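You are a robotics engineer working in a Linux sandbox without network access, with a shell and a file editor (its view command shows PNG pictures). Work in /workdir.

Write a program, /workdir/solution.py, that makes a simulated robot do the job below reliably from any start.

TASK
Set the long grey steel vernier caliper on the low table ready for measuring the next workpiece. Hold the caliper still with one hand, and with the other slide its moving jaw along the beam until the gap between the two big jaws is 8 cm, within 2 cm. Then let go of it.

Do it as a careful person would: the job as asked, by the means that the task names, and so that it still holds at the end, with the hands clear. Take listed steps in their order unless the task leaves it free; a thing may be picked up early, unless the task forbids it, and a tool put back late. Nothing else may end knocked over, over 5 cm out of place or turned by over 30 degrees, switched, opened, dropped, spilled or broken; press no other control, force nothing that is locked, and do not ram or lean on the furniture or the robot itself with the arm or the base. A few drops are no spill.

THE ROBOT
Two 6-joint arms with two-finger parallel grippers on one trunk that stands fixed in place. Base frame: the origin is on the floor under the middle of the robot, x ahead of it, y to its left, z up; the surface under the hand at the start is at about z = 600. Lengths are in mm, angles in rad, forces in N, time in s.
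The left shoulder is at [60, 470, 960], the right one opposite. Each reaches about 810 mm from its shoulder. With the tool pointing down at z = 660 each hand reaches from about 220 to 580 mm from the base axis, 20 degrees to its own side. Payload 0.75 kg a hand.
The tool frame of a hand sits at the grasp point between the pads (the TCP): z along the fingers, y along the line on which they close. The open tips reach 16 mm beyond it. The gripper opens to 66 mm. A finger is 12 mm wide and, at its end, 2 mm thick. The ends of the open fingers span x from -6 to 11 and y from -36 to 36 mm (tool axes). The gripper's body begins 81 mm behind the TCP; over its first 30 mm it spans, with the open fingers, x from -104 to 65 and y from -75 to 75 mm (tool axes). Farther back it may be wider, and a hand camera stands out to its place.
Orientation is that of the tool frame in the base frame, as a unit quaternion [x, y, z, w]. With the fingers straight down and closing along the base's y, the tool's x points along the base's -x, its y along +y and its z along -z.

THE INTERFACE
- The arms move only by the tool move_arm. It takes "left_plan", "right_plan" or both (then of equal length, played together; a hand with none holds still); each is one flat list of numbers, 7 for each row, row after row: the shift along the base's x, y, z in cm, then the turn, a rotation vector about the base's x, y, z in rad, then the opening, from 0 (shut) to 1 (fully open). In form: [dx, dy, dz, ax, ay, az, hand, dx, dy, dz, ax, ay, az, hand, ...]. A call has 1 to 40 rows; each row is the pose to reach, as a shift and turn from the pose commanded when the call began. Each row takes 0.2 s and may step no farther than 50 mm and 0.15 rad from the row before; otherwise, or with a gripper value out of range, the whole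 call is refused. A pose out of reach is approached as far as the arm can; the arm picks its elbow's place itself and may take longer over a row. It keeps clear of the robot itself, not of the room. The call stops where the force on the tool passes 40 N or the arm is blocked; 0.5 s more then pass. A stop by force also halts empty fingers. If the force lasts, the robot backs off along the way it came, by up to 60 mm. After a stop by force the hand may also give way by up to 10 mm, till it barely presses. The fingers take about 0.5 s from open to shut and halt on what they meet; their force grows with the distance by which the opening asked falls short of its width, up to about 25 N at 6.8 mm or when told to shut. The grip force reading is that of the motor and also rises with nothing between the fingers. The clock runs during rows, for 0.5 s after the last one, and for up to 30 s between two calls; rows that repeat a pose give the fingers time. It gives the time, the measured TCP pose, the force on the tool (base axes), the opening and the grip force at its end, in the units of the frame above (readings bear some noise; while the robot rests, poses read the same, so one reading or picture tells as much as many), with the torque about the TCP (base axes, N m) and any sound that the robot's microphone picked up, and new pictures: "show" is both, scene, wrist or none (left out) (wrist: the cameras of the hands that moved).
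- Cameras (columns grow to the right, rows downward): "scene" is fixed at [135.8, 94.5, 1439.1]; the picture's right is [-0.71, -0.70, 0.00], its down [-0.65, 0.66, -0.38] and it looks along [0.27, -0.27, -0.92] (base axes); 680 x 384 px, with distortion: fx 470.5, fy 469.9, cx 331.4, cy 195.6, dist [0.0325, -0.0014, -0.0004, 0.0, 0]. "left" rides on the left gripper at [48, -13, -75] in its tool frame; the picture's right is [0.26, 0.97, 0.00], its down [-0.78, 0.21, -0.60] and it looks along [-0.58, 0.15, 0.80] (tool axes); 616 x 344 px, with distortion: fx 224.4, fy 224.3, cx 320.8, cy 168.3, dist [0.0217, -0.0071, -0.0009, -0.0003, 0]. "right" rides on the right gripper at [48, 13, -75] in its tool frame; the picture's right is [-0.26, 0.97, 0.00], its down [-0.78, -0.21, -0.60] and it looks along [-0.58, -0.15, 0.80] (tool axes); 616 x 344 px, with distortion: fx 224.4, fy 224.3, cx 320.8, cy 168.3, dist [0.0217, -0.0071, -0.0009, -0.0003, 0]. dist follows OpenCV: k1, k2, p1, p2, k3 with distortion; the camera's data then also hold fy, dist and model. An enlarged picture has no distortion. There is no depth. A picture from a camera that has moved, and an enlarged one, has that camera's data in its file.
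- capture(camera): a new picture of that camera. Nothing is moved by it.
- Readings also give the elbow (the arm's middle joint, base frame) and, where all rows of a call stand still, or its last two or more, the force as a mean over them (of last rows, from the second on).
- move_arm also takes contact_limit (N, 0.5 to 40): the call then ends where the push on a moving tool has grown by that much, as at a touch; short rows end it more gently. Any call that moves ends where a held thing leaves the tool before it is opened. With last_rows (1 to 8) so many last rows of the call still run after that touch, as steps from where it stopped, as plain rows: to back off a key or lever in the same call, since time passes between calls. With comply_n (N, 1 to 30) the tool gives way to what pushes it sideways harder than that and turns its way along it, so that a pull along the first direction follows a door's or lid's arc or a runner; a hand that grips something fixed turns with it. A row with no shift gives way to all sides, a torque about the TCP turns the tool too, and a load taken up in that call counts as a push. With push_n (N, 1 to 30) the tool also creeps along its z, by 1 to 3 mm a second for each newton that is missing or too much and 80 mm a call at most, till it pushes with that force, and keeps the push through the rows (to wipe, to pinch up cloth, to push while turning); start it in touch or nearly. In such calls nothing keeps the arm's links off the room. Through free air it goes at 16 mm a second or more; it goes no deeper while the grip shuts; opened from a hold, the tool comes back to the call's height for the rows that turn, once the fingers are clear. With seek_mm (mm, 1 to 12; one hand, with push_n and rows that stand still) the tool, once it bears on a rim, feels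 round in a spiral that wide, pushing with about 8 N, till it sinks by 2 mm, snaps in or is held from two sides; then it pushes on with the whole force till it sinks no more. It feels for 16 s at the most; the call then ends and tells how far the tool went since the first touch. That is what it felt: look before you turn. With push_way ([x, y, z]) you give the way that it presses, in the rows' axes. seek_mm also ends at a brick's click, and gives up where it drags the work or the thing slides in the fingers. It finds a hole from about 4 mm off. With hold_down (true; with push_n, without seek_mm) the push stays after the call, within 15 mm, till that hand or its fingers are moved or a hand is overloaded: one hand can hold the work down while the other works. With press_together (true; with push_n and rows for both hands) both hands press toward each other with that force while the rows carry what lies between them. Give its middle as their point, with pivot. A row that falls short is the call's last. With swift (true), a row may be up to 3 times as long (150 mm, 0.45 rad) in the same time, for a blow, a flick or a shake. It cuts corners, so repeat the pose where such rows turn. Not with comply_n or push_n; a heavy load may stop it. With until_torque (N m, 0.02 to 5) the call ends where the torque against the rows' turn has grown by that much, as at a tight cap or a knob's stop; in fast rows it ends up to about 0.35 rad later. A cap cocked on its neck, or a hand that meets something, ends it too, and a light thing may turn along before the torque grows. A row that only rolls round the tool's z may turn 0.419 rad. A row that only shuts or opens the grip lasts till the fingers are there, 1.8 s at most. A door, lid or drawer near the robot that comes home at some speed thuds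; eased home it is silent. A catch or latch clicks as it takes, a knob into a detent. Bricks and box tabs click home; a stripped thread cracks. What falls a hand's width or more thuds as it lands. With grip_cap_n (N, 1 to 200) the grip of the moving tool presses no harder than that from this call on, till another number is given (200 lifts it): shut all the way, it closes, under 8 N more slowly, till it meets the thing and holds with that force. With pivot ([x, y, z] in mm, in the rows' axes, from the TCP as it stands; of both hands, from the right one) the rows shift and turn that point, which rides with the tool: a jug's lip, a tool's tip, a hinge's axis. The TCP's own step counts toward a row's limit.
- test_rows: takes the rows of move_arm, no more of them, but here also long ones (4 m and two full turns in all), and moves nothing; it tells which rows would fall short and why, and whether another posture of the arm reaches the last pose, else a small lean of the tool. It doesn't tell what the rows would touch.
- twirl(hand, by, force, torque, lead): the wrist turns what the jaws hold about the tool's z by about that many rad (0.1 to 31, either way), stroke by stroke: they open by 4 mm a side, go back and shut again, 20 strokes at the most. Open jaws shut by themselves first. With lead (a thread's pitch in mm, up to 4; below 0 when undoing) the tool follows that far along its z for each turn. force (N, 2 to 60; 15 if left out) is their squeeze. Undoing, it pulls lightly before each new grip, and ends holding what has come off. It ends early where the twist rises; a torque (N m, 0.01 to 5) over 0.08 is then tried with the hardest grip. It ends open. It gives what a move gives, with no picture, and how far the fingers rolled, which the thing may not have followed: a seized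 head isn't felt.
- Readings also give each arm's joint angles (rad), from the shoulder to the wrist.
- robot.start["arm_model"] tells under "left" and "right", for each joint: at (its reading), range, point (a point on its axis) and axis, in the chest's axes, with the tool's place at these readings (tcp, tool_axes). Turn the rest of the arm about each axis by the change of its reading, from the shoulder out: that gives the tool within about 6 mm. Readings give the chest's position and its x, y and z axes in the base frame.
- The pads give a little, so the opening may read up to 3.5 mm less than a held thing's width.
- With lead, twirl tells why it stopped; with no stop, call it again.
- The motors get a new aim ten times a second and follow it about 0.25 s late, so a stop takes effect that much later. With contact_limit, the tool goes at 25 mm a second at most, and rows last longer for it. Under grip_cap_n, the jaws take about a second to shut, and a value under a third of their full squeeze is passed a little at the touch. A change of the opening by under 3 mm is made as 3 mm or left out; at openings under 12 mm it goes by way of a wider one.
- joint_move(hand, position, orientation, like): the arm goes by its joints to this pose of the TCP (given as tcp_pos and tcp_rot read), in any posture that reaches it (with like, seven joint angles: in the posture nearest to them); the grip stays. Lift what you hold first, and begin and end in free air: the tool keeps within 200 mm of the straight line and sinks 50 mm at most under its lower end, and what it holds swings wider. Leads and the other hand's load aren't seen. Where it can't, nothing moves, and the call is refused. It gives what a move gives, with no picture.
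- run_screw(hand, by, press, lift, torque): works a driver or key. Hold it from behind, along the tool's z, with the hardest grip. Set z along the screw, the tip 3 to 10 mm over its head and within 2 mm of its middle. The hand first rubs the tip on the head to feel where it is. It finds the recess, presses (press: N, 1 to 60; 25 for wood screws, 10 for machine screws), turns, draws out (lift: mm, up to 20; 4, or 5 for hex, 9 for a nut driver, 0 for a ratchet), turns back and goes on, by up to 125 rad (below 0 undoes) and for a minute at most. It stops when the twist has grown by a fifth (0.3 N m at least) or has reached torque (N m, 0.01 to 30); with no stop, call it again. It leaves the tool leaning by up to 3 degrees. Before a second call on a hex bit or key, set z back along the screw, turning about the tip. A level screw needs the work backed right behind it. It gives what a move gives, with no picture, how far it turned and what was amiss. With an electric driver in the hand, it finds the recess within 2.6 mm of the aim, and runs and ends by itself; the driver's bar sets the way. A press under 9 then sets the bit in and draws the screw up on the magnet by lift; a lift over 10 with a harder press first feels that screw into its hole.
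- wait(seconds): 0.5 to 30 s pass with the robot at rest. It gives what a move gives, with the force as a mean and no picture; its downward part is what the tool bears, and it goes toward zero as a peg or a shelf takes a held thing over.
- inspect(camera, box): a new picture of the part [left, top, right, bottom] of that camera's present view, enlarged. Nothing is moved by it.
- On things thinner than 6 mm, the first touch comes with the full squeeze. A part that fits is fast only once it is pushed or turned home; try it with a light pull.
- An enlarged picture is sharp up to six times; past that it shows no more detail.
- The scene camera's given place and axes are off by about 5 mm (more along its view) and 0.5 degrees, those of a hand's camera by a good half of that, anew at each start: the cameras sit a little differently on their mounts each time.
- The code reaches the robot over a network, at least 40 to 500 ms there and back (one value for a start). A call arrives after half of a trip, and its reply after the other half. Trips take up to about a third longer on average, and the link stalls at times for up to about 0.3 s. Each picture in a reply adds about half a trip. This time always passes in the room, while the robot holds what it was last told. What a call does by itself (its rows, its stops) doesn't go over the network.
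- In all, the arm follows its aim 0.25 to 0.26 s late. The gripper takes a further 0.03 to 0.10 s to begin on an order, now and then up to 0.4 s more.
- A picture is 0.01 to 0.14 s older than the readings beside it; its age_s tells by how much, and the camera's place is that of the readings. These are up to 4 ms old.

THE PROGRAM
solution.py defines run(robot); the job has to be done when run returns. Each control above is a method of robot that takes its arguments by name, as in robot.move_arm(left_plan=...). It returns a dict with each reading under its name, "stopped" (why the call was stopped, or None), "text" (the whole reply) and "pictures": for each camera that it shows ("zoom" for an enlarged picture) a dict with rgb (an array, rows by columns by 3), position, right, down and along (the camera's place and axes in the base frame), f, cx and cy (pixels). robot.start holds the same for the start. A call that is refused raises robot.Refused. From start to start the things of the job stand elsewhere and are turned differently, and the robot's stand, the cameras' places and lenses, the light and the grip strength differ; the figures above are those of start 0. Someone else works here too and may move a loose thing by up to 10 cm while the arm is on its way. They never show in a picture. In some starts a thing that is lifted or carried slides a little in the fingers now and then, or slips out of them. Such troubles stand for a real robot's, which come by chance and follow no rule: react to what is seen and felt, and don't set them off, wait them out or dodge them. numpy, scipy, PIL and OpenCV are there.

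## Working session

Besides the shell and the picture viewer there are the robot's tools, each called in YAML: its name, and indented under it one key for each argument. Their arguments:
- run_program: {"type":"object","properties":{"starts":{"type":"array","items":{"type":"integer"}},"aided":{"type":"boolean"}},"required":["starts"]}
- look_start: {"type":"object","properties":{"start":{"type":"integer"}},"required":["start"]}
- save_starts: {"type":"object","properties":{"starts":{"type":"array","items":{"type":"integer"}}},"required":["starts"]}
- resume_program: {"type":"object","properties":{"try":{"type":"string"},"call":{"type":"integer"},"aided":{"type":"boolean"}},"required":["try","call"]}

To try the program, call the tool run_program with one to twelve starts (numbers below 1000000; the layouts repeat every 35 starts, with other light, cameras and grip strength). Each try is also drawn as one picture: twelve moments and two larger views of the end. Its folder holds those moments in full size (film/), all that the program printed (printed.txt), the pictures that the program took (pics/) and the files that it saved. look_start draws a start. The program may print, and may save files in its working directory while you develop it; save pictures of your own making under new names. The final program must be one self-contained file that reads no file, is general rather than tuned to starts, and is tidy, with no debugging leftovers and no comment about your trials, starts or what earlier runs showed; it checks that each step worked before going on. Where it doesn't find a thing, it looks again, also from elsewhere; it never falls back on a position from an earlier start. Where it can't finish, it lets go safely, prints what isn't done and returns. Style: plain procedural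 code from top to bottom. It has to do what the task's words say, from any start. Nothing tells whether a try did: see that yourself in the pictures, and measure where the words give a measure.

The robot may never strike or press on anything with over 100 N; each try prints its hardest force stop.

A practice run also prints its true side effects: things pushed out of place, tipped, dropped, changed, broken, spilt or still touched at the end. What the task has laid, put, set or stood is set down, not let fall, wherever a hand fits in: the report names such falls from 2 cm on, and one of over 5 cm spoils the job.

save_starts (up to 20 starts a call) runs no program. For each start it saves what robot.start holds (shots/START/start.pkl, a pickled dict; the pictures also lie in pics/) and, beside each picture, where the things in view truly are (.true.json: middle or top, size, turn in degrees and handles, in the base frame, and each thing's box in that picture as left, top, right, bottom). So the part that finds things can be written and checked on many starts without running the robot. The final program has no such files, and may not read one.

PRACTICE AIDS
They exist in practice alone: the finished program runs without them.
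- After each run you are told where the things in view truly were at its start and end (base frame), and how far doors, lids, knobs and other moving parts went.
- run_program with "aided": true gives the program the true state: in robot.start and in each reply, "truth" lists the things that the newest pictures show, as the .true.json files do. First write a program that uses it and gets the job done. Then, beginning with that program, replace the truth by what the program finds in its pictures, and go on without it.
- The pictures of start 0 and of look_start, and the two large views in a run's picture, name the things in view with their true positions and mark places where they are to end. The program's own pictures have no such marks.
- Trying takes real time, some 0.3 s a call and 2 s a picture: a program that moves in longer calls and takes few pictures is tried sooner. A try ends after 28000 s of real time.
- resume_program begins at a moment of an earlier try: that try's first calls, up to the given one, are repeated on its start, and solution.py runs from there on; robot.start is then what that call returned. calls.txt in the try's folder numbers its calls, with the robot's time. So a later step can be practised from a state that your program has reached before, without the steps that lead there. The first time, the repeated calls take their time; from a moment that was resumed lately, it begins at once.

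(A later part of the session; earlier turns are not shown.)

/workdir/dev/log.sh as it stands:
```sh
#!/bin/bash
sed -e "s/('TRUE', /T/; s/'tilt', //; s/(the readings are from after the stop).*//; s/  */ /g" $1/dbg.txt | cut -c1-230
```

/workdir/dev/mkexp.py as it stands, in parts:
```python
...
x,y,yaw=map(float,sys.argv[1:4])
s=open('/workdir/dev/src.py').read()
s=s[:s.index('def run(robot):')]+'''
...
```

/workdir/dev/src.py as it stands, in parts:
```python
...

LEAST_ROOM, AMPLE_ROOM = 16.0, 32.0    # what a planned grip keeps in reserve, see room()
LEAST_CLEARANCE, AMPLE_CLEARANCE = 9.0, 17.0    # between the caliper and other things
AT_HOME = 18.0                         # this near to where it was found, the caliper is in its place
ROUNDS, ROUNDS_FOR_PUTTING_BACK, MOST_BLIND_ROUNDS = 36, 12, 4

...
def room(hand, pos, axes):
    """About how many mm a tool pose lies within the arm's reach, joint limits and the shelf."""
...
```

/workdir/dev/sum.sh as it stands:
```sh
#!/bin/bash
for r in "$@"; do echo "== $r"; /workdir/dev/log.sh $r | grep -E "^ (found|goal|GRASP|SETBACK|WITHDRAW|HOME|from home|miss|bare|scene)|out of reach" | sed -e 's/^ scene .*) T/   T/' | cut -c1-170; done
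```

run_program:
  starts: [221,222,223,224,225,226,227,228,229,231,233,238]
  aided: true

```text
start 221: the program ran to its end; ended at 254 s after 168 calls; force stops 0; side effects: none; picture: runs/046_start221/film.png
truly, at the start (base frame, mm): long vernier caliper middle [291.0, 38.0, 604.0], turned 169.0 degrees; long vernier caliper slider middle [393.0, 16.0, 603.0], slid to 2.0 (shut 0.0, open 200.0); long vernier caliper lock screw middle [378.0, -21.0, 605.0], turned to 0.0 degrees (shut 0.0, open 90.0); dark steel plate middle [545.0, -313.0, 603.0], turned 90.0 degrees; pipe wrench middle [780.0, 105.0, 615.0], turned 176.0 degrees
truly, at the end (base frame, mm): long vernier caliper middle [288.0, 47.0, 605.0], turned 168.0 degrees; long vernier caliper slider middle [316.0, 39.0, 604.0], slid to 77.3 (shut 0.0, open 200.0); dark steel plate middle [545.0, -313.0, 603.0], turned 90.0 degrees; long vernier caliper lock screw middle [300.0, 2.0, 605.0], turned to 0.0 degrees (shut 0.0, open 90.0)
truly, parts that move: long vernier caliper slider slides from 0 (shut) to 200 (open) mm: 2 at the start, 1.8 to 77.3 on the way, 77.3 at the end; long vernier caliper lock screw turns from 0 (shut) to 90 (open) degrees: 0 at the start, 0 to 0 on the way, 0 at the end
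Drawing the caliper to where both hands reach it.
Holding the beam and sliding the jaw from a gap of 3 mm.
Putting the caliper back in its place.
The gap is 78 mm and the hands are clear.

start 222: the program ran to its end; ended at 282 s after 168 calls; force stops 0; side effects: none; picture: runs/046_start222/film.png
truly, at the start (base frame, mm): long vernier caliper middle [361.0, -68.0, 604.0], turned 153.0 degrees; long vernier caliper slider middle [453.0, -118.0, 603.0], slid to 2.0 (shut 0.0, open 200.0); long vernier caliper lock screw middle [428.0, -150.0, 605.0], turned to 0.0 degrees (shut 0.0, open 90.0); dark steel plate middle [595.0, -413.0, 603.0], turned 90.0 degrees
truly, at the end (base frame, mm): long vernier caliper middle [359.0, -70.0, 604.0], turned 152.0 degrees; long vernier caliper slider middle [382.0, -84.0, 603.0], slid to 79.9 (shut 0.0, open 200.0); dark steel plate middle [595.0, -413.0, 603.0], turned 90.0 degrees; long vernier caliper lock screw middle [357.0, -115.0, 605.0], turned to 0.0 degrees (shut 0.0, open 90.0)
truly, parts that move: long vernier caliper slider slides from 0 (shut) to 200 (open) mm: 2 at the start, 0 to 79.9 on the way, 79.9 at the end; long vernier caliper lock screw turns from 0 (shut) to 90 (open) degrees: 0 at the start, 0 to 0 on the way, 0 at the end
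Drawing the caliper to where both hands reach it.
Setback: the caliper is not where it was seen.
Drawing the caliper to where both hands reach it.
Holding the beam and sliding the jaw from a gap of 0 mm.
Putting the caliper back in its place.
The gap is 80 mm and the hands are clear.

start 223: the program ran to its end; ended at 469 s after 280 calls; force stops 0; side effects: none; picture: runs/046_start223/film.png
truly, at the start (base frame, mm): long vernier caliper middle [352.0, 70.0, 604.0], turned 132.0 degrees; long vernier caliper slider middle [421.0, -9.0, 603.0], slid to 2.0 (shut 0.0, open 200.0); long vernier caliper lock screw middle [386.0, -29.0, 605.0], turned to 0.0 degrees (shut 0.0, open 90.0); dark steel plate middle [545.0, -363.0, 603.0], turned 90.0 degrees; pipe wrench middle [780.0, 55.0, 615.0], turned 176.0 degrees
truly, at the end (base frame, mm): long vernier caliper middle [353.0, 68.0, 604.0], turned 132.0 degrees; long vernier caliper slider middle [373.0, 43.0, 604.0], slid to 75.5 (shut 0.0, open 200.0); dark steel plate middle [545.0, -363.0, 603.0], turned 90.0 degrees; long vernier caliper lock screw middle [338.0, 23.0, 605.0], turned to 0.0 degrees (shut 0.0, open 90.0)
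truly, parts that move: long vernier caliper slider slides from 0 (shut) to 200 (open) mm: 2 at the start, 0.2 to 75.5 on the way, 75.5 at the end; long vernier caliper lock screw turns from 0 (shut) to 90 (open) degrees: 0 at the start, 0 to 0 on the way, 0 at the end
Drawing the caliper to where both hands reach it.
Holding the beam and sliding the jaw from a gap of 1 mm.
Setback: the caliper is not where it was seen.
Drawing the caliper to where both hands reach it.
Holding the beam and sliding the jaw from a gap of 1 mm.
Putting the caliper back in its place.
Putting the caliper back in its place.
The gap is 76 mm and the hands are clear.

start 224: the program ran to its end; ended at 236 s after 156 calls; force stops 0; side effects: none; picture: runs/046_start224/film.png
truly, at the start (base frame, mm): long vernier caliper middle [318.0, 66.0, 604.0], turned 79.0 degrees; long vernier caliper slider middle [296.0, -36.0, 603.0], slid to 2.0 (shut 0.0, open 200.0); long vernier caliper lock screw middle [259.0, -21.0, 605.0], turned to 0.0 degrees (shut 0.0, open 90.0); dark steel plate middle [545.0, -363.0, 603.0], turned 90.0 degrees; pipe wrench middle [780.0, 55.0, 615.0], turned 176.0 degrees
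truly, at the end (base frame, mm): long vernier caliper middle [322.0, 65.0, 604.0], turned 78.0 degrees; long vernier caliper slider middle [314.0, 39.0, 603.0], slid to 79.6 (shut 0.0, open 200.0); dark steel plate middle [545.0, -363.0, 603.0], turned 90.0 degrees; long vernier caliper lock screw middle [277.0, 55.0, 605.0], turned to 0.0 degrees (shut 0.0, open 90.0)
truly, parts that move: long vernier caliper slider slides from 0 (shut) to 200 (open) mm: 2 at the start, 1.9 to 79.6 on the way, 79.6 at the end; long vernier caliper lock screw turns from 0 (shut) to 90 (open) degrees: 0 at the start, 0 to 0 on the way, 0 at the end
Drawing the caliper to where both hands reach it.
Holding the beam and sliding the jaw from a gap of 2 mm.
Putting the caliper back in its place.
The gap is 80 mm and the hands are clear.

start 225: the program ran to its end; ended at 344 s after 204 calls; force stops 0; side effects: none; picture: runs/046_start225/film.png
truly, at the start (base frame, mm): long vernier caliper middle [344.0, 68.0, 604.0], turned 167.0 degrees; long vernier caliper slider middle [445.0, 42.0, 603.0], slid to 2.0 (shut 0.0, open 200.0); long vernier caliper lock screw middle [429.0, 6.0, 605.0], turned to 0.0 degrees (shut 0.0, open 90.0); dark steel plate middle [595.0, -363.0, 603.0], turned 90.0 degrees
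truly, at the end (base frame, mm): long vernier caliper middle [345.0, 68.0, 604.0], turned 167.0 degrees; long vernier caliper slider middle [375.0, 60.0, 604.0], slid to 76.2 (shut 0.0, open 200.0); dark steel plate middle [595.0, -363.0, 603.0], turned 90.0 degrees; long vernier caliper lock screw middle [358.0, 23.0, 605.0], turned to 0.0 degrees (shut 0.0, open 90.0)
truly, parts that move: long vernier caliper slider slides from 0 (shut) to 200 (open) mm: 2 at the start, 1.3 to 76.5 on the way, 76.2 at the end; long vernier caliper lock screw turns from 0 (shut) to 90 (open) degrees: 0 at the start, 0 to 0 on the way, 0 at the end
Drawing the caliper to where both hands reach it.
Setback: a move was stopped: stopped in row 6 (left hand): the held thing left the tool; the commanded pose is now the measured one.
Drawing the caliper to where both hands reach it.
Holding the beam and sliding the jaw from a gap of 2 mm.
Putting the caliper back in its place.
The gap is 76 mm and the hands are clear.

start 226: the program ran to its end; ended at 263 s after 171 calls; force stops 0; side effects: none; picture: runs/046_start226/film.png
truly, at the start (base frame, mm): long vernier caliper middle [449.0, -27.0, 604.0], turned 94.0 degrees; long vernier caliper slider middle [455.0, -132.0, 603.0], slid to 2.0 (shut 0.0, open 200.0); long vernier caliper lock screw middle [415.0, -127.0, 605.0], turned to 0.0 degrees (shut 0.0, open 90.0); dark steel plate middle [545.0, -413.0, 603.0], turned 90.0 degrees; pipe wrench middle [780.0, 5.0, 615.0], turned 176.0 degrees
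truly, at the end (base frame, mm): long vernier caliper middle [450.0, -27.0, 604.0], turned 94.0 degrees; long vernier caliper slider middle [450.0, -56.0, 603.0], slid to 77.6 (shut 0.0, open 200.0); dark steel plate middle [545.0, -413.0, 603.0], turned 90.0 degrees; long vernier caliper lock screw middle [410.0, -51.0, 605.0], turned to 0.0 degrees (shut 0.0, open 90.0)
truly, parts that move: long vernier caliper slider slides from 0 (shut) to 200 (open) mm: 2 at the start, -0 to 77.6 on the way, 77.6 at the end; long vernier caliper lock screw turns from 0 (shut) to 90 (open) degrees: 0 at the start, 0 to 0 on the way, 0 at the end
Drawing the caliper to where both hands reach it.
Setback: the caliper is not where it was seen.
Drawing the caliper to where both hands reach it.
Holding the beam and sliding the jaw from a gap of 2 mm.
Putting the caliper back in its place.
The gap is 79 mm and the hands are clear.

start 227: the program ran to its end; ended at 275 s after 173 calls; force stops 0; side effects: none; picture: runs/046_start227/film.png
truly, at the start (base frame, mm): long vernier caliper middle [338.0, -6.0, 604.0], turned 153.0 degrees; long vernier caliper slider middle [431.0, -55.0, 603.0], slid to 2.0 (shut 0.0, open 200.0); long vernier caliper lock screw middle [407.0, -86.0, 605.0], turned to 0.0 degrees (shut 0.0, open 90.0); dark steel plate middle [545.0, -363.0, 603.0], turned 90.0 degrees; pipe wrench middle [780.0, 55.0, 615.0], turned 176.0 degrees
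truly, at the end (base frame, mm): long vernier caliper middle [338.0, 1.0, 604.0], turned 153.0 degrees; long vernier caliper slider middle [361.0, -13.0, 603.0], slid to 79.9 (shut 0.0, open 200.0); dark steel plate middle [545.0, -363.0, 603.0], turned 90.0 degrees; long vernier caliper lock screw middle [336.0, -44.0, 605.0], turned to 0.0 degrees (shut 0.0, open 90.0)
truly, parts that move: long vernier caliper slider slides from 0 (shut) to 200 (open) mm: 2 at the start, 2 to 79.9 on the way, 79.9 at the end; long vernier caliper lock screw turns from 0 (shut) to 90 (open) degrees: 0 at the start, 0 to 0 on the way, 0 at the end
Drawing the caliper to where both hands reach it.
Setback: the caliper is out of reach.
Drawing the caliper to where both hands reach it.
Holding the beam and sliding the jaw from a gap of 4 mm.
Putting the caliper back in its place.
The gap is 81 mm and the hands are clear.

start 228: the program ran to its end; ended at 284 s after 164 calls; force stops 0; side effects: none; picture: runs/046_start228/film.png
truly, at the start (base frame, mm): long vernier caliper middle [383.0, 70.0, 604.0], turned 103.0 degrees; long vernier caliper slider middle [405.0, -32.0, 603.0], slid to 2.0 (shut 0.0, open 200.0); long vernier caliper lock screw middle [365.0, -33.0, 605.0], turned to 0.0 degrees (shut 0.0, open 90.0); dark steel plate middle [545.0, -363.0, 603.0], turned 90.0 degrees; pipe wrench middle [780.0, 55.0, 615.0], turned 176.0 degrees
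truly, at the end (base frame, mm): long vernier caliper middle [385.0, 69.0, 604.0], turned 103.0 degrees; long vernier caliper slider middle [390.0, 43.0, 603.0], slid to 80.4 (shut 0.0, open 200.0); dark steel plate middle [545.0, -363.0, 603.0], turned 90.0 degrees; long vernier caliper lock screw middle [349.0, 42.0, 605.0], turned to 0.0 degrees (shut 0.0, open 90.0)
truly, parts that move: long vernier caliper slider slides from 0 (shut) to 200 (open) mm: 2 at the start, 1.7 to 80.7 on the way, 80.4 at the end; long vernier caliper lock screw turns from 0 (shut) to 90 (open) degrees: 0 at the start, 0 to 0 on the way, 0 at the end
Drawing the caliper to where both hands reach it.
Holding the beam and sliding the jaw from a gap of 3 mm.
Putting the caliper back in its place.
The gap is 82 mm and the hands are clear.

start 229: the program ran to its end; ended at 470 s after 236 calls; force stops 0; side effects: none; picture: runs/046_start229/film.png
truly, at the start (base frame, mm): long vernier caliper middle [330.0, 6.0, 604.0], turned 148.0 degrees; long vernier caliper slider middle [419.0, -50.0, 603.0], slid to 2.0 (shut 0.0, open 200.0); dark steel plate middle [545.0, -363.0, 603.0], turned 90.0 degrees; long vernier caliper lock screw middle [391.0, -79.0, 605.0], turned to 0.0 degrees (shut 0.0, open 90.0); pipe wrench middle [780.0, 55.0, 615.0], turned 176.0 degrees
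truly, at the end (base frame, mm): long vernier caliper middle [337.0, 0.0, 604.0], turned 149.0 degrees; long vernier caliper slider middle [359.0, -16.0, 603.0], slid to 79.8 (shut 0.0, open 200.0); dark steel plate middle [545.0, -363.0, 603.0], turned 90.0 degrees; long vernier caliper lock screw middle [332.0, -45.0, 605.0], turned to 0.0 degrees (shut 0.0, open 90.0)
truly, parts that move: long vernier caliper slider slides from 0 (shut) to 200 (open) mm: 2 at the start, 1.9 to 80.2 on the way, 79.8 at the end; long vernier caliper lock screw turns from 0 (shut) to 90 (open) degrees: 0 at the start, 0 to 0 on the way, 0 at the end
Drawing the caliper to where both hands reach it.
Setback: the caliper is not where it was seen.
Drawing the caliper to where both hands reach it.
Holding the beam and sliding the jaw from a gap of 2 mm.
Putting the caliper back in its place.
Setback: a move was stopped: stopped in row 1 (right hand): the held thing left the tool; the commanded pose is now the measured one.
Putting the caliper back in its place.
The gap is 81 mm and the hands are clear.

start 231: the program ran to its end; ended at 248 s after 168 calls; force stops 0; side effects: none; picture: runs/046_start231/film.png
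truly, at the start (base frame, mm): long vernier caliper middle [430.0, 71.0, 604.0], turned 80.0 degrees; long vernier caliper slider middle [410.0, -31.0, 603.0], slid to 2.0 (shut 0.0, open 200.0); dark steel plate middle [595.0, -362.0, 603.0], turned 90.0 degrees; long vernier caliper lock screw middle [373.0, -17.0, 605.0], turned to 0.0 degrees (shut 0.0, open 90.0); pipe wrench middle [830.0, 55.0, 615.0], turned 176.0 degrees
truly, at the end (base frame, mm): long vernier caliper middle [428.0, 76.0, 604.0], turned 80.0 degrees; long vernier caliper slider middle [421.0, 46.0, 603.0], slid to 76.4 (shut 0.0, open 200.0); dark steel plate middle [595.0, -362.0, 603.0], turned 90.0 degrees; long vernier caliper lock screw middle [384.0, 61.0, 605.0], turned to 0.0 degrees (shut 0.0, open 90.0)
truly, parts that move: long vernier caliper slider slides from 0 (shut) to 200 (open) mm: 2 at the start, 1.9 to 76.9 on the way, 76.4 at the end; long vernier caliper lock screw turns from 0 (shut) to 90 (open) degrees: 0 at the start, 0 to 0 on the way, 0 at the end
Drawing the caliper to where both hands reach it.
Holding the beam and sliding the jaw from a gap of 3 mm.
Putting the caliper back in its place.
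The gap is 78 mm and the hands are clear.

start 233: the program ran to its end; ended at 256 s after 164 calls; force stops 0; side effects: none; picture: runs/046_start233/film.png
truly, at the start (base frame, mm): long vernier caliper middle [299.0, 115.0, 604.0], turned 71.0 degrees; long vernier caliper slider middle [263.0, 16.0, 603.0], slid to 2.0 (shut 0.0, open 200.0); dark steel plate middle [495.0, -312.0, 603.0], turned 90.0 degrees; pipe wrench middle [730.0, 105.0, 615.0], turned 176.0 degrees
truly, at the end (base frame, mm): long vernier caliper middle [303.0, 108.0, 605.0], turned 69.0 degrees; long vernier caliper slider middle [295.0, 91.0, 604.0], slid to 88.1 (shut 0.0, open 200.0); dark steel plate middle [495.0, -312.0, 603.0], turned 90.0 degrees; long vernier caliper lock screw middle [261.0, 112.0, 606.0], turned to 0.0 degrees (shut 0.0, open 90.0); pipe wrench middle [730.0, 105.0, 615.0], turned 176.0 degrees
truly, parts that move: long vernier caliper slider slides from 0 (shut) to 200 (open) mm: 2 at the start, -0 to 88.1 on the way, 88.1 at the end; long vernier caliper lock screw turns from 0 (shut) to 90 (open) degrees: 0 at the start, 0 to 0 on the way, 0 at the end
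Drawing the caliper to where both hands reach it.
Setback: the caliper is not where it was seen.
Drawing the caliper to where both hands reach it.
Setback: a move was stopped: stopped in row 3 (right hand): the held thing left the tool; the commanded pose is now the measured one.
Holding the beam and sliding the jaw from a gap of 0 mm.
Putting the caliper back in its place.
The gap is 88 mm and the hands are clear.

start 238: the program ran to its end; ended at 113 s after 69 calls; force stops 0; side effects: none; picture: runs/046_start238/film.png
truly, at the start (base frame, mm): long vernier caliper middle [290.0, 2.0, 604.0], turned 81.0 degrees; long vernier caliper slider middle [272.0, -101.0, 603.0], slid to 2.0 (shut 0.0, open 200.0); pipe wrench middle [590.0, -442.0, 615.0], turned 131.0 degrees; long vernier caliper lock screw middle [234.0, -87.0, 605.0], turned to 0.0 degrees (shut 0.0, open 90.0); dark steel plate middle [129.0, -571.0, 603.0], turned 45.0 degrees
truly, at the end (base frame, mm): long vernier caliper middle [287.0, 3.0, 604.0], turned 81.0 degrees; long vernier caliper slider middle [281.0, -24.0, 603.0], slid to 79.5 (shut 0.0, open 200.0); pipe wrench middle [590.0, -442.0, 615.0], turned 131.0 degrees; dark steel plate middle [129.0, -571.0, 603.0], turned 45.0 degrees
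truly, parts that move: long vernier caliper slider slides from 0 (shut) to 200 (open) mm: 2 at the start, 2 to 79.5 on the way, 79.5 at the end; long vernier caliper lock screw turns from 0 (shut) to 90 (open) degrees: 0 at the start, 0 to 0 on the way, 0 at the end
Holding the beam and sliding the jaw from a gap of 3 mm.
The gap is 81 mm and the hands are clear.
```

```bash
cd /workdir; for r in runs/046_start221 runs/046_start233; do dev/sum.sh $r | tail -32; done
```

```text
== runs/046_start221
   T[438.0, -10.0], 169.0, 0, [600.0, 607.0], 2.0)
 found ([442.4, -11.9, 600.6], [168.2, -0.0, 0.1], 'gap 2.3 match 0.97 n 418 jaws 1.00')
 goal [353. 210.2 258.3] dist 164.8
 GRASP left 125 [ 0. 12. 0.] 0
 bare 0
 miss [ 1.1 -0.2 0. ] [ 0.2 0.3 -0.1] friction 12.0
   T[352.0, 207.0], -100.0, 0, [600.0, 607.0], 2.0)
 found ([358.3, 208.3, 603.0], [-100.7, 0.1, -0.1], 'gap 2.6 match 0.98 n 393 jaws 1.00')
 GRASP right 289.0 [ 0. 0. -7.] 1
 bare 0
 miss [ 0.2 -0.6 7.8] [-0.3 -0.5 -0.6] friction 13.3
 GRASP left 94.2 [ 0. -30. -4.] 0
 miss [ 1.6 -0.1 9.2] [ 0.2 -0.1 0.3] friction 9.7
   T[349.0, 206.0], -100.0, 0, [600.0, 607.0], 76.9)
 found ([353.1, 207.5, 603.8], [-100.1, 0.1, -0.1], 'gap 77.5 match 0.98 n 502 jaws 0.99')
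 goal [ 442.4 -11.9 -191.8] dist 167.6 left 0.0
 GRASP left 205 [ 0. -12. 0.] 0
 bare 0
 miss [-0.1 -0.8 5.1] [-0.8 0.4 -0.4] friction 8.7
   T[435.0, -4.0], 168.0, 0, [600.0, 609.0], 77.3)
 found ([438.5, -5.8, 601.1], [167.2, -0.0, -0.1], 'gap 78.1 match 0.98 n 509 jaws 1.00')
 from home 9.6
== runs/046_start233
   T[231.0, -24.0], 71.0, 0, [600.0, 607.0], 2.0)
 found ([228.7, -16.0, 598.0], [70.8, 0.0, -0.0], 'gap 2.7 match 0.81 n 411 jaws 0.54')
 goal [271.4 -94.5 90.8] dist 78.9
 GRASP left 125 [0. 0. 0.] 0
 SETBACK the caliper is not where it was seen
 29.5 left d [51.2 -4.3 34.5] [-1. -0.6 0. ] -> [236.4 53.2 647. ] F [-2.4, 5.1, -7.3] w 66.0 T[216.0, -78.0], 96.0, 0, [600.0, 607.0], 4.7) left hand out of reach, appro
   T[216.0, -78.0], 96.0, 0, [600.0, 607.0], 4.7)
 found ([214.9, -69.3, 598.9], [96.1, 0.1, -0.0], 'gap 4.3 match 0.73 n 371 jaws 1.00')
 goal [248.1 -89.8 86.1] dist 65.6
 GRASP right 19.2 [90. 0. 0.] 0
 bare 0
 miss [0.9 2.2 3.7] [ 0.3 -0.2 0.5] friction 8.4
 SETBACK a move was stopped: stopped in row 3 (right hand): the held thing left the tool; the commanded pose is now the measured one
   T[236.0, -93.0], 90.0, 0, [600.0, 607.0], 0.0)
 found ([233.2, -83.6, 599.2], [89.5, 0.0, -0.1], 'gap 0.0 match 0.97 n 412 jaws 1.00')
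 GRASP left 289.0 [ 0. 20. 7.] 0
 bare 0
 miss [2.1 0.7 6.6] [-1. -0.2 0.4] friction 14.5
 GRASP right 91.6 [ 0. -30. 4.] 0
 miss [-1.6 1.7 3.4] [-1. 0.5 0.4] friction 11.8
   T[234.0, -93.0], 89.0, 0, [600.0, 608.0], 88.1)
 found ([232.3, -83.9, 599.4], [88.9, -0.0, -0.0], 'gap 87.7 match 0.98 n 508 jaws 1.00')
 goal [228.7 -16. 70.8] dist 80.4 left 0.0
 GRASP left 225 [ 0. -25. 0.] 0
 bare 0
 miss [0.9 1.3 1.2] [ 0.7 -0.3 0.4] friction 10.0
   T[230.0, -29.0], 69.0, 0, [600.0, 610.0], 88.1)
 found ([228.8, -20.7, 599.1], [69.0, 0.0, -0.1], 'gap 88.1 match 0.98 n 513 jaws 1.00')
 from home 8.4
```

View /workdir/runs/046_start233/film.png

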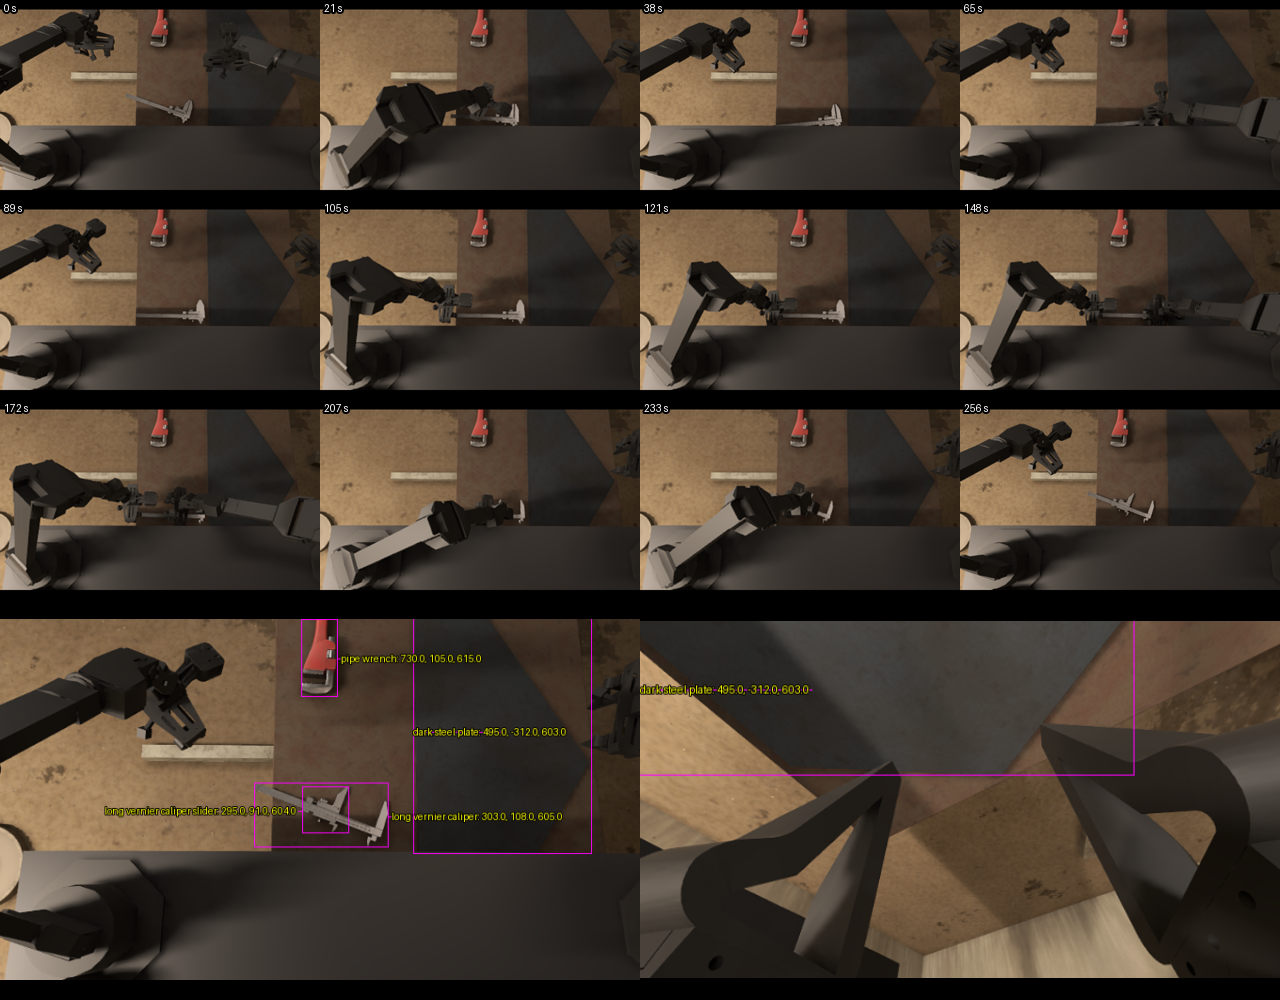

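```bash
cd /workdir; dev/log.sh runs/046_start233 | tail -32; dev/log.sh runs/046_start221 | tail -18; grep -h "scene (" runs/04[3-6]*/dbg.txt | grep -o "\[60[0-9].0, 6[0-9][0-9].0\]" | sort | uniq -c
```

```text
 217.7 left d [0. 0. 3.] [0. 0. 0.] -> [234.4 123.5 614.3] F [3.7, -10.6, -5.9] w 16.6 T[235.0, -94.0], 89.0, 0, [600.0, 608.0], 88.1) 
 218.6 left d [0. 0. 3.] [0. 0. 0.] -> [233.5 125.5 614.4] F [5.6, -14.4, -10.2] w 16.6 T[234.0, -92.0], 89.0, 0, [600.0, 608.0], 88.1) 
 219.6 left d [0. 0. 3.] [0. 0. 0.] -> [232.7 127.8 614.2] F [5.3, -14.8, -14.6] w 16.6 T[230.0, -88.0], 88.0, 0, [600.0, 608.0], 88.1) 
 220.6 left d [0. 0. 3.] [0. 0. 0.] -> [232. 128.9 615.3] F [4.7, -13.5, -16.2] w 16.6 T[229.0, -87.0], 88.0, 0, [600.0, 610.0], 88.1) 
 221.5 left d [0. 0. 3.] [0. 0. 0.] -> [231.7 130.3 617.7] F [5.6, -13.7, -16.5] w 16.6 T[229.0, -85.0], 88.0, 1, [600.0, 613.0], 88.1) 
 222.9 left d [13.8 2.8 2.7] [-0.9 -0.2 -3.1] -> [243.7 133.3 620.8] F [5.0, -15.3, -15.6] w 16.6 T[229.0, -83.0], 85.0, 2, [600.0, 617.0], 88.1) 
 224.2 left d [12.9 9.3 -0.4] [-0.1 -0.4 -3.1] -> [256. 140.1 621.3] F [5.5, -14.6, -13.3] w 16.6 T[230.0, -75.0], 82.0, 2, [600.0, 618.0], 88.1) 
 225.6 left d [11.6 11.9 -0.9] [-0.2 -0.1 -3.3] -> [267.9 151.1 621. ] F [6.1, -15.2, -14.0] w 16.6 T[231.0, -62.0], 79.0, 2, [600.0, 617.0], 88.1) 
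 226.9 left d [10.7 10. -0.6] [ 0.4 -0. -2.9] -> [278.6 161.2 620.4] F [4.6, -12.8, -12.3] w 16.6 T[230.0, -50.0], 76.0, 2, [600.0, 617.0], 88.1) 
 228.3 left d [11. 8.8 0. ] [ 0.5 -0.2 -3.2] -> [289.4 170.3 620.6] F [6.2, -13.9, -14.2] w 16.6 T[230.0, -38.0], 73.0, 2, [600.0, 617.0], 88.1) 
 229.7 left d [11.1 8.5 -0.2] [-0.3 -0.3 -3. ] -> [299.2 179. 621.2] F [6.4, -13.1, -14.9] w 16.6 T[228.0, -26.0], 70.0, 2, [600.0, 618.0], 88.1) 
 230.6 left d [ 0. -0. -2.] [-0. -0. 0.] -> [299.9 179.5 621. ] F [0.3, -3.2, -8.4] w 16.6 T[229.0, -25.0], 70.0, 2, [600.0, 618.0], 88.1) 
 231.6 left d [ 0. -0. -2.] [-0. -0. 0.] -> [300.4 179.1 621. ] F [0.3, -3.0, -5.3] w 16.6 T[229.0, -26.0], 70.0, 2, [600.0, 618.0], 88.1) 
 232.6 left d [ 0. -0. -2.] [ 0. -0. 0.] -> [300.5 178.6 621.1] F [-4.5, 4.2, 0.4] w 16.6 T[229.0, -26.0], 70.0, 2, [600.0, 618.0], 88.1) 
 233.5 left d [-0. 0. -2.] [0. 0. 0.] -> [301.2 177.8 621. ] F [-3.7, 3.0, 0.4] w 16.6 T[228.0, -26.0], 69.0, 2, [600.0, 618.0], 88.1) 
 234.5 left d [-0. 0. -2.] [ 0. -0. 0.] -> [302.4 176.1 620.9] F [-2.6, 3.5, 1.6] w 16.6 T[229.0, -28.0], 69.0, 2, [600.0, 618.0], 88.1) 
 235.4 left d [-0. 0. -2.] [0. 0. 0.] -> [303. 175.2 620.9] F [-3.4, 4.2, 5.0] w 16.6 T[229.0, -29.0], 69.0, 2, [600.0, 618.0], 88.1) 
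 236.4 left d [-0. 0. -2.] [0. 0. 0.] -> [303.3 174.7 620.5] F [-6.8, 9.0, 9.1] w 16.6 T[230.0, -29.0], 69.0, 2, [600.0, 617.0], 88.1) 
 237.4 left d [-0. 0. -2.] [0. 0. 0.] -> [303.5 174.8 618. ] F [-6.9, 9.0, 9.2] w 16.6 T[230.0, -29.0], 69.0, 1, [600.0, 614.0], 88.1) 
 238.3 left d [-0. 0. -2.] [0. 0. 0.] -> [303.5 174.6 615.9] F [-6.0, 9.4, 9.2] w 16.6 T[230.0, -29.0], 69.0, 1, [600.0, 611.0], 88.1) 
 239.3 left d [0. 0. 4.4] [0. 0. 0.] -> [303.5 174.6 615.8] F [2.0, -2.3, -2.5] w 16.6 T[230.0, -29.0], 69.0, 1, [600.0, 610.0], 88.1) 
 240.3 left d [0. 0. 0.] [0. 0. 0.] -> [303.5 174.7 615.8] F [0.4, -2.8, -2.6] w 16.6 T[230.0, -29.0], 69.0, 1, [600.0, 610.0], 88.1) 
 241.2 left d [0. 0. 2.] [0. 0. 0.] -> [303.5 174.9 615.8] F [3.3, -6.3, -6.1] w 42.5 T[230.0, -29.0], 69.0, 0, [600.0, 610.0], 88.1) 
 242.8 left d [ 0. -0.3 30.2] [-0. -0.2 -0. ] -> [302. 177.1 640.9] F [6.5, -10.8, -12.8] w 42.5 T[230.0, -29.0], 69.0, 0, [600.0, 610.0], 88.1) 
 244.4 left d [ 1.5 -2.5 30.1] [-0.6 -0.6 -0.2] -> [304.3 175.4 670.5] F [8.1, -12.3, -11.5] w 42.5 T[230.0, -29.0], 69.0, 0, [600.0, 610.0], 88.1) 
 252.7 left d [ 95.1 189.5 142.9] [-24. -4.9 57.9] -> [400.2 356.5 816.8] F [11.1, -4.8, -6.6] w 65.5 T[230.0, -29.0], 69.0, 0, [600.0, 610.0], 88.1) 
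 252.7 right d [ -1.3 -11.3 -19.2] [-1.9 0.1 0.8] -> [ 404.7 -374.9 827.2] F [4.3, 2.3, 5.0] w 66.0 T[230.0, -29.0], 69.0, 0, [600.0, 610.0], 88.1) 
 253.9 left d [ 0.6 11.1 6.6] [-1.1 -0.7 3. ] -> [401.8 366.8 823.8] F [15.0, -5.0, -4.9] w 65.5 T[230.0, -29.0], 69.0, 0, [600.0, 610.0], 88.1) 
 253.9 right d [-0.1 -0.6 -1. ] [-0.1 0. 0. ] -> [ 404.8 -374.9 826.8] F [3.4, 2.0, 6.0] w 66.0 T[230.0, -29.0], 69.0, 0, [600.0, 610.0], 88.1) 
 scene ([227.3, -21.1, 600.9], [68.8, 0.0, -0.0], 'gap 87.9 match 0.80 n 414 jaws 0.67') T[230.0, -29.0], 69.0, 0, [600.0, 610.0], 88.1)
 found ([228.8, -20.7, 599.1], [69.0, 0.0, -0.1], 'gap 88.1 match 0.98 n 513 jaws 1.00')
 from home 8.4
 226.5 left d [-7.5 5.2 -2.8] [ 0.5 0.1 -7.9] -> [253.5 17.5 628. ] F [-3.8, 7.0, 3.1] w 16.4 T[442.0, 79.0], -162.0, 3, [600.0, 621.0], 77.3) 
 228.3 left d [-5.1 6.5 -3.5] [ 0.5 0. -7. ] -> [249.6 21.9 627.7] F [2.9, -4.1, 1.0] w 16.4 T[445.0, 60.0], -169.0, 3, [600.0, 621.0], 77.3) 
 230.1 left d [-4.9 5.8 -3.2] [ 0.3 -0. -7.8] -> [245.8 26.7 625.9] F [1.3, -1.0, 3.1] w 16.4 T[445.0, 40.0], -176.0, 2, [600.0, 618.0], 77.3) 
 231.9 left d [-3.9 4.7 -1.4] [ 0.3 -0.1 -7.7] -> [242.3 31.1 625.1] F [0.7, -0.7, 1.6] w 16.4 T[441.0, 18.0], 176.0, 2, [600.0, 618.0], 77.3) 
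 233.7 left d [-2.4 4. -0.6] [ 0.3 -0. -7.9] -> [238.7 36.5 622.8] F [2.2, -0.9, 1.9] w 16.4 T[435.0, -4.0], 168.0, 1, [600.0, 615.0], 77.3) 
 234.8 left d [ 1.2 -1.4 1.7] [-0.4 -0.3 0.1] -> [238.8 36.7 622.6] F [-3.1, 8.1, 4.3] w 16.4 T[435.0, -4.0], 168.0, 1, [600.0, 615.0], 77.3) 
 235.8 left d [ 0. -0. -2.] [-0. -0. 0.] -> [238.8 36.6 622.6] F [-6.3, 14.1, 7.5] w 16.4 T[435.0, -4.0], 168.0, 1, [600.0, 614.0], 77.3) 
 236.8 left d [ 0. -0. -2.] [-0. -0. 0.] -> [238.9 36.5 620.4] F [-7.3, 14.6, 7.3] w 16.4 T[435.0, -5.0], 168.0, 1, [600.0, 611.0], 77.3) 
 237.8 left d [0. 0. 3.6] [0. 0. 0.] -> [238.9 36.5 620.3] F [0.3, -0.2, 0.0] w 16.4 T[435.0, -5.0], 168.0, 1, [600.0, 611.0], 77.3) 
 238.8 left d [0. 0. 0.4] [0. 0. 0.] -> [238.8 36.7 620.2] F [2.6, -4.0, -2.6] w 16.4 T[435.0, -5.0], 168.0, 1, [600.0, 611.0], 77.3) 
 240.4 left d [0. 0. 2.] [0. 0. 0.] -> [238.4 37.3 620.2] F [2.1, -3.5, -2.6] w 42.5 T[435.0, -4.0], 168.0, 0, [600.0, 609.0], 77.3) 
 241.8 left d [ 0.5 -0.8 25.8] [-0.2 -0.1 0.2] -> [236.7 40.6 637.3] F [6.0, -12.3, -11.6] w 42.5 T[435.0, -4.0], 168.0, 0, [600.0, 609.0], 77.3) 
 243.4 left d [ 6.9 -4.1 33.7] [-1. -0.3 0.4] -> [241.1 34.9 670.4] F [6.2, -13.1, -10.7] w 42.5 T[435.0, -4.0], 168.0, 0, [600.0, 609.0], 77.3) 
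 251.8 left d [158.9 341.1 149.6] [ 0.4 -12.5 41.5] -> [402. 366.7 829.4] F [12.2, -4.6, -3.5] w 66.1 T[435.0, -4.0], 168.0, 0, [600.0, 609.0], 77.3) 
 251.8 right d [ -1.7 -9.8 -14.4] [-0.7 1.1 -0.9] -> [ 403.2 -374.8 827.3] F [-1.0, 1.2, 4.8] w 66.1 T[435.0, -4.0], 168.0, 0, [600.0, 609.0], 77.3) 
 scene ([438.7, -6.1, 601.2], [167.3, 0.0, -0.1], 'gap 78.4 match 0.96 n 499 jaws 1.00') T[435.0, -4.0], 168.0, 0, [600.0, 609.0], 77.3)
 found ([438.5, -5.8, 601.1], [167.2, -0.0, -0.1], 'gap 78.1 match 0.98 n 509 jaws 1.00')
 from home 9.6
    207 [600.0, 607.0]
     11 [600.0, 608.0]
      5 [600.0, 609.0]
      1 [600.0, 610.0]
```

```bash
cd /workdir; python3 - <<'EOF'
s=open('dev/src.py').read()
a='''LEAST_ROOM, AMPLE_ROOM = 16.0, 32.0    # what a planned grip keeps in reserve, see room()
LEAST_CLEARANCE, AMPLE_CLEARANCE = 9.0, 17.0    # between the caliper and other things
AT_HOME = 18.0                         # this near to where it was found, the caliper is in its place
'''
b='''LEAST_ROOM, AMPLE_ROOM = 16.0, 32.0             # what a planned grip keeps in reserve, see room()
LEAST_CLEARANCE, AMPLE_CLEARANCE = 9.0, 17.0    # between the caliper and other things
AT_HOME = 18.0                                  # this near to where it was found, the caliper is in its place
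'''
assert a in s
open('dev/src.py','w').write(s.replace(a,b))
EOF
grep -v '# dbg' dev/src.py > solution.py; cp solution.py dev/final_v2.py; awk 'length>120' solution.py; grep -n -i -E "dbg|pickle|LOG\b|truth|open\(" solution.py; python3 -m pyflakes solution.py 2>&1 | head; python3 -c "import ast;ast.parse(open('solution.py').read())"; wc -l solution.py; sed -n 1,30p solution.py; sed -n '/^def run/,$p' solution.py
```

```text
197:    logs = np.log(cv2.GaussianBlur(pic['rgb'].astype(np.float32), (0, 0), 0.7) + 6)
327:    logs = np.log(from_above(pic, cv2.GaussianBlur(np.float32(pic['rgb']), (0, 0), 2.0), xs, ys, TABLE_Z) + 2)
python3.13: No module named pyflakes
816 solution.py
"""Open a vernier caliper to 8 cm: one hand holds the beam, the other draws the slider along it.

Lengths are in mm. The caliper's frame has its origin under the head end of the beam, u along the
beam toward the tail and v to the left of that. A place is (x, y, yaw) of this frame on the table.
"""
from collections import namedtuple
from itertools import product

import cv2
import numpy as np
from scipy.ndimage import gaussian_filter1d, map_coordinates
from scipy.spatial.transform import Rotation

GOAL_GAP, GAP_TOLERANCE = 80.0, 20.0
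TABLE_Z = 600.0
UP = np.array([0.0, 0.0, 1.0])


def box(u0, u1, v0, v1):
    return [(u0, v0), (u1, v0), (u1, v1), (u0, v1)]


# The shut caliper: outline, bottom and top of each part, and whether it rides on the slider.
PARTS = [
    (box(0, 308, -8.6, 8.6), 2, 7, 0),                                             # beam
    ([(0, -8.6), (2.3, -49.5), (14, -75.3), (19, -75.3), (19, -8.6)], 0, 7, 0),    # fixed big jaw
    (box(7.5, 19, 8.6, 21), 1, 5, 0),
    ([(19, 21), (26.5, 21), (25.3, 27.5), (20.5, 36), (19, 36)], 1, 4, 0),         # fixed small jaw
    (box(19, 73, -21.5, 14.7), 0, 6, 1),                                           # slider
    ([(19, -21.5), (19, -75.3), (24, -75.3), (35.8, -49.5), (38, -21.5)], 1, 6, 1),  # moving big jaw
def run(robot):
    """Each round begins with a fresh look: bring the caliper within reach, set the gap, or put it back."""
    state = dict(robot.start)
    home, is_set, blind_rounds, tried_places, failed_grips = None, False, 0, [], []
    for rounds_left in range(ROUNDS, -1, -1):
        place = gap = grip = pair = None
        try:
            stand_back(robot, state)
            fit, table = survey(robot, state)
            place, gap, blind_rounds = place_of(fit), fit.gap, 0
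            home = place if home is None else home
            is_set = abs(gap - GOAL_GAP) <= (14 if is_set else 10)
            is_home = distance(place, home) < AT_HOME
            if is_set or rounds_left <= ROUNDS_FOR_PUTTING_BACK:
                if is_home or rounds_left == 0:
                    break
                grip, goal = plan_return(place, gap, home, table, failed_grips)
                if grip is None:
                    break
                print('Putting the caliper back in its place.')
                shift(robot, state, grip, fit, goal)
                continue
            if sum(distance(place, old) < 25 for old in tried_places) < 2:
                need = LEAST_ROOM if is_home else LEAST_ROOM - 4
                pair = plan_job(place[None], gap, need, len(tried_places))[1][0]
            if pair is not None:
                print('Holding the beam and sliding the jaw from a gap of %.0f mm.' % gap)
                tried_places.append(place)
                set_gap(robot, state, *pair, fit)
                continue
            grip, goal = plan_reach(place, gap, home, table, tried_places, failed_grips)
            print('Drawing the caliper to where both hands reach it.')
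            shift(robot, state, grip, fit, goal)
        except Setback as trouble:
            print('Setback: %s.' % trouble)
            failed_grips += [(place, grip)] if grip else []
            blind_rounds += place is None
            if blind_rounds == MOST_BLIND_ROUNDS:
                break
    if place is None:
        print('Not done: the gap and the place of the caliper could not be checked.')
        return
    if abs(gap - GOAL_GAP) > GAP_TOLERANCE:
        print('Not done: the gap is %.0f mm instead of %.0f mm.' % (gap, GOAL_GAP))
    else:
        print('The gap is %.0f mm and the hands are clear.' % gap)
    if distance(place, home) > 2 * AT_HOME:
        print('Not done: the caliper is not back in its place.')
```

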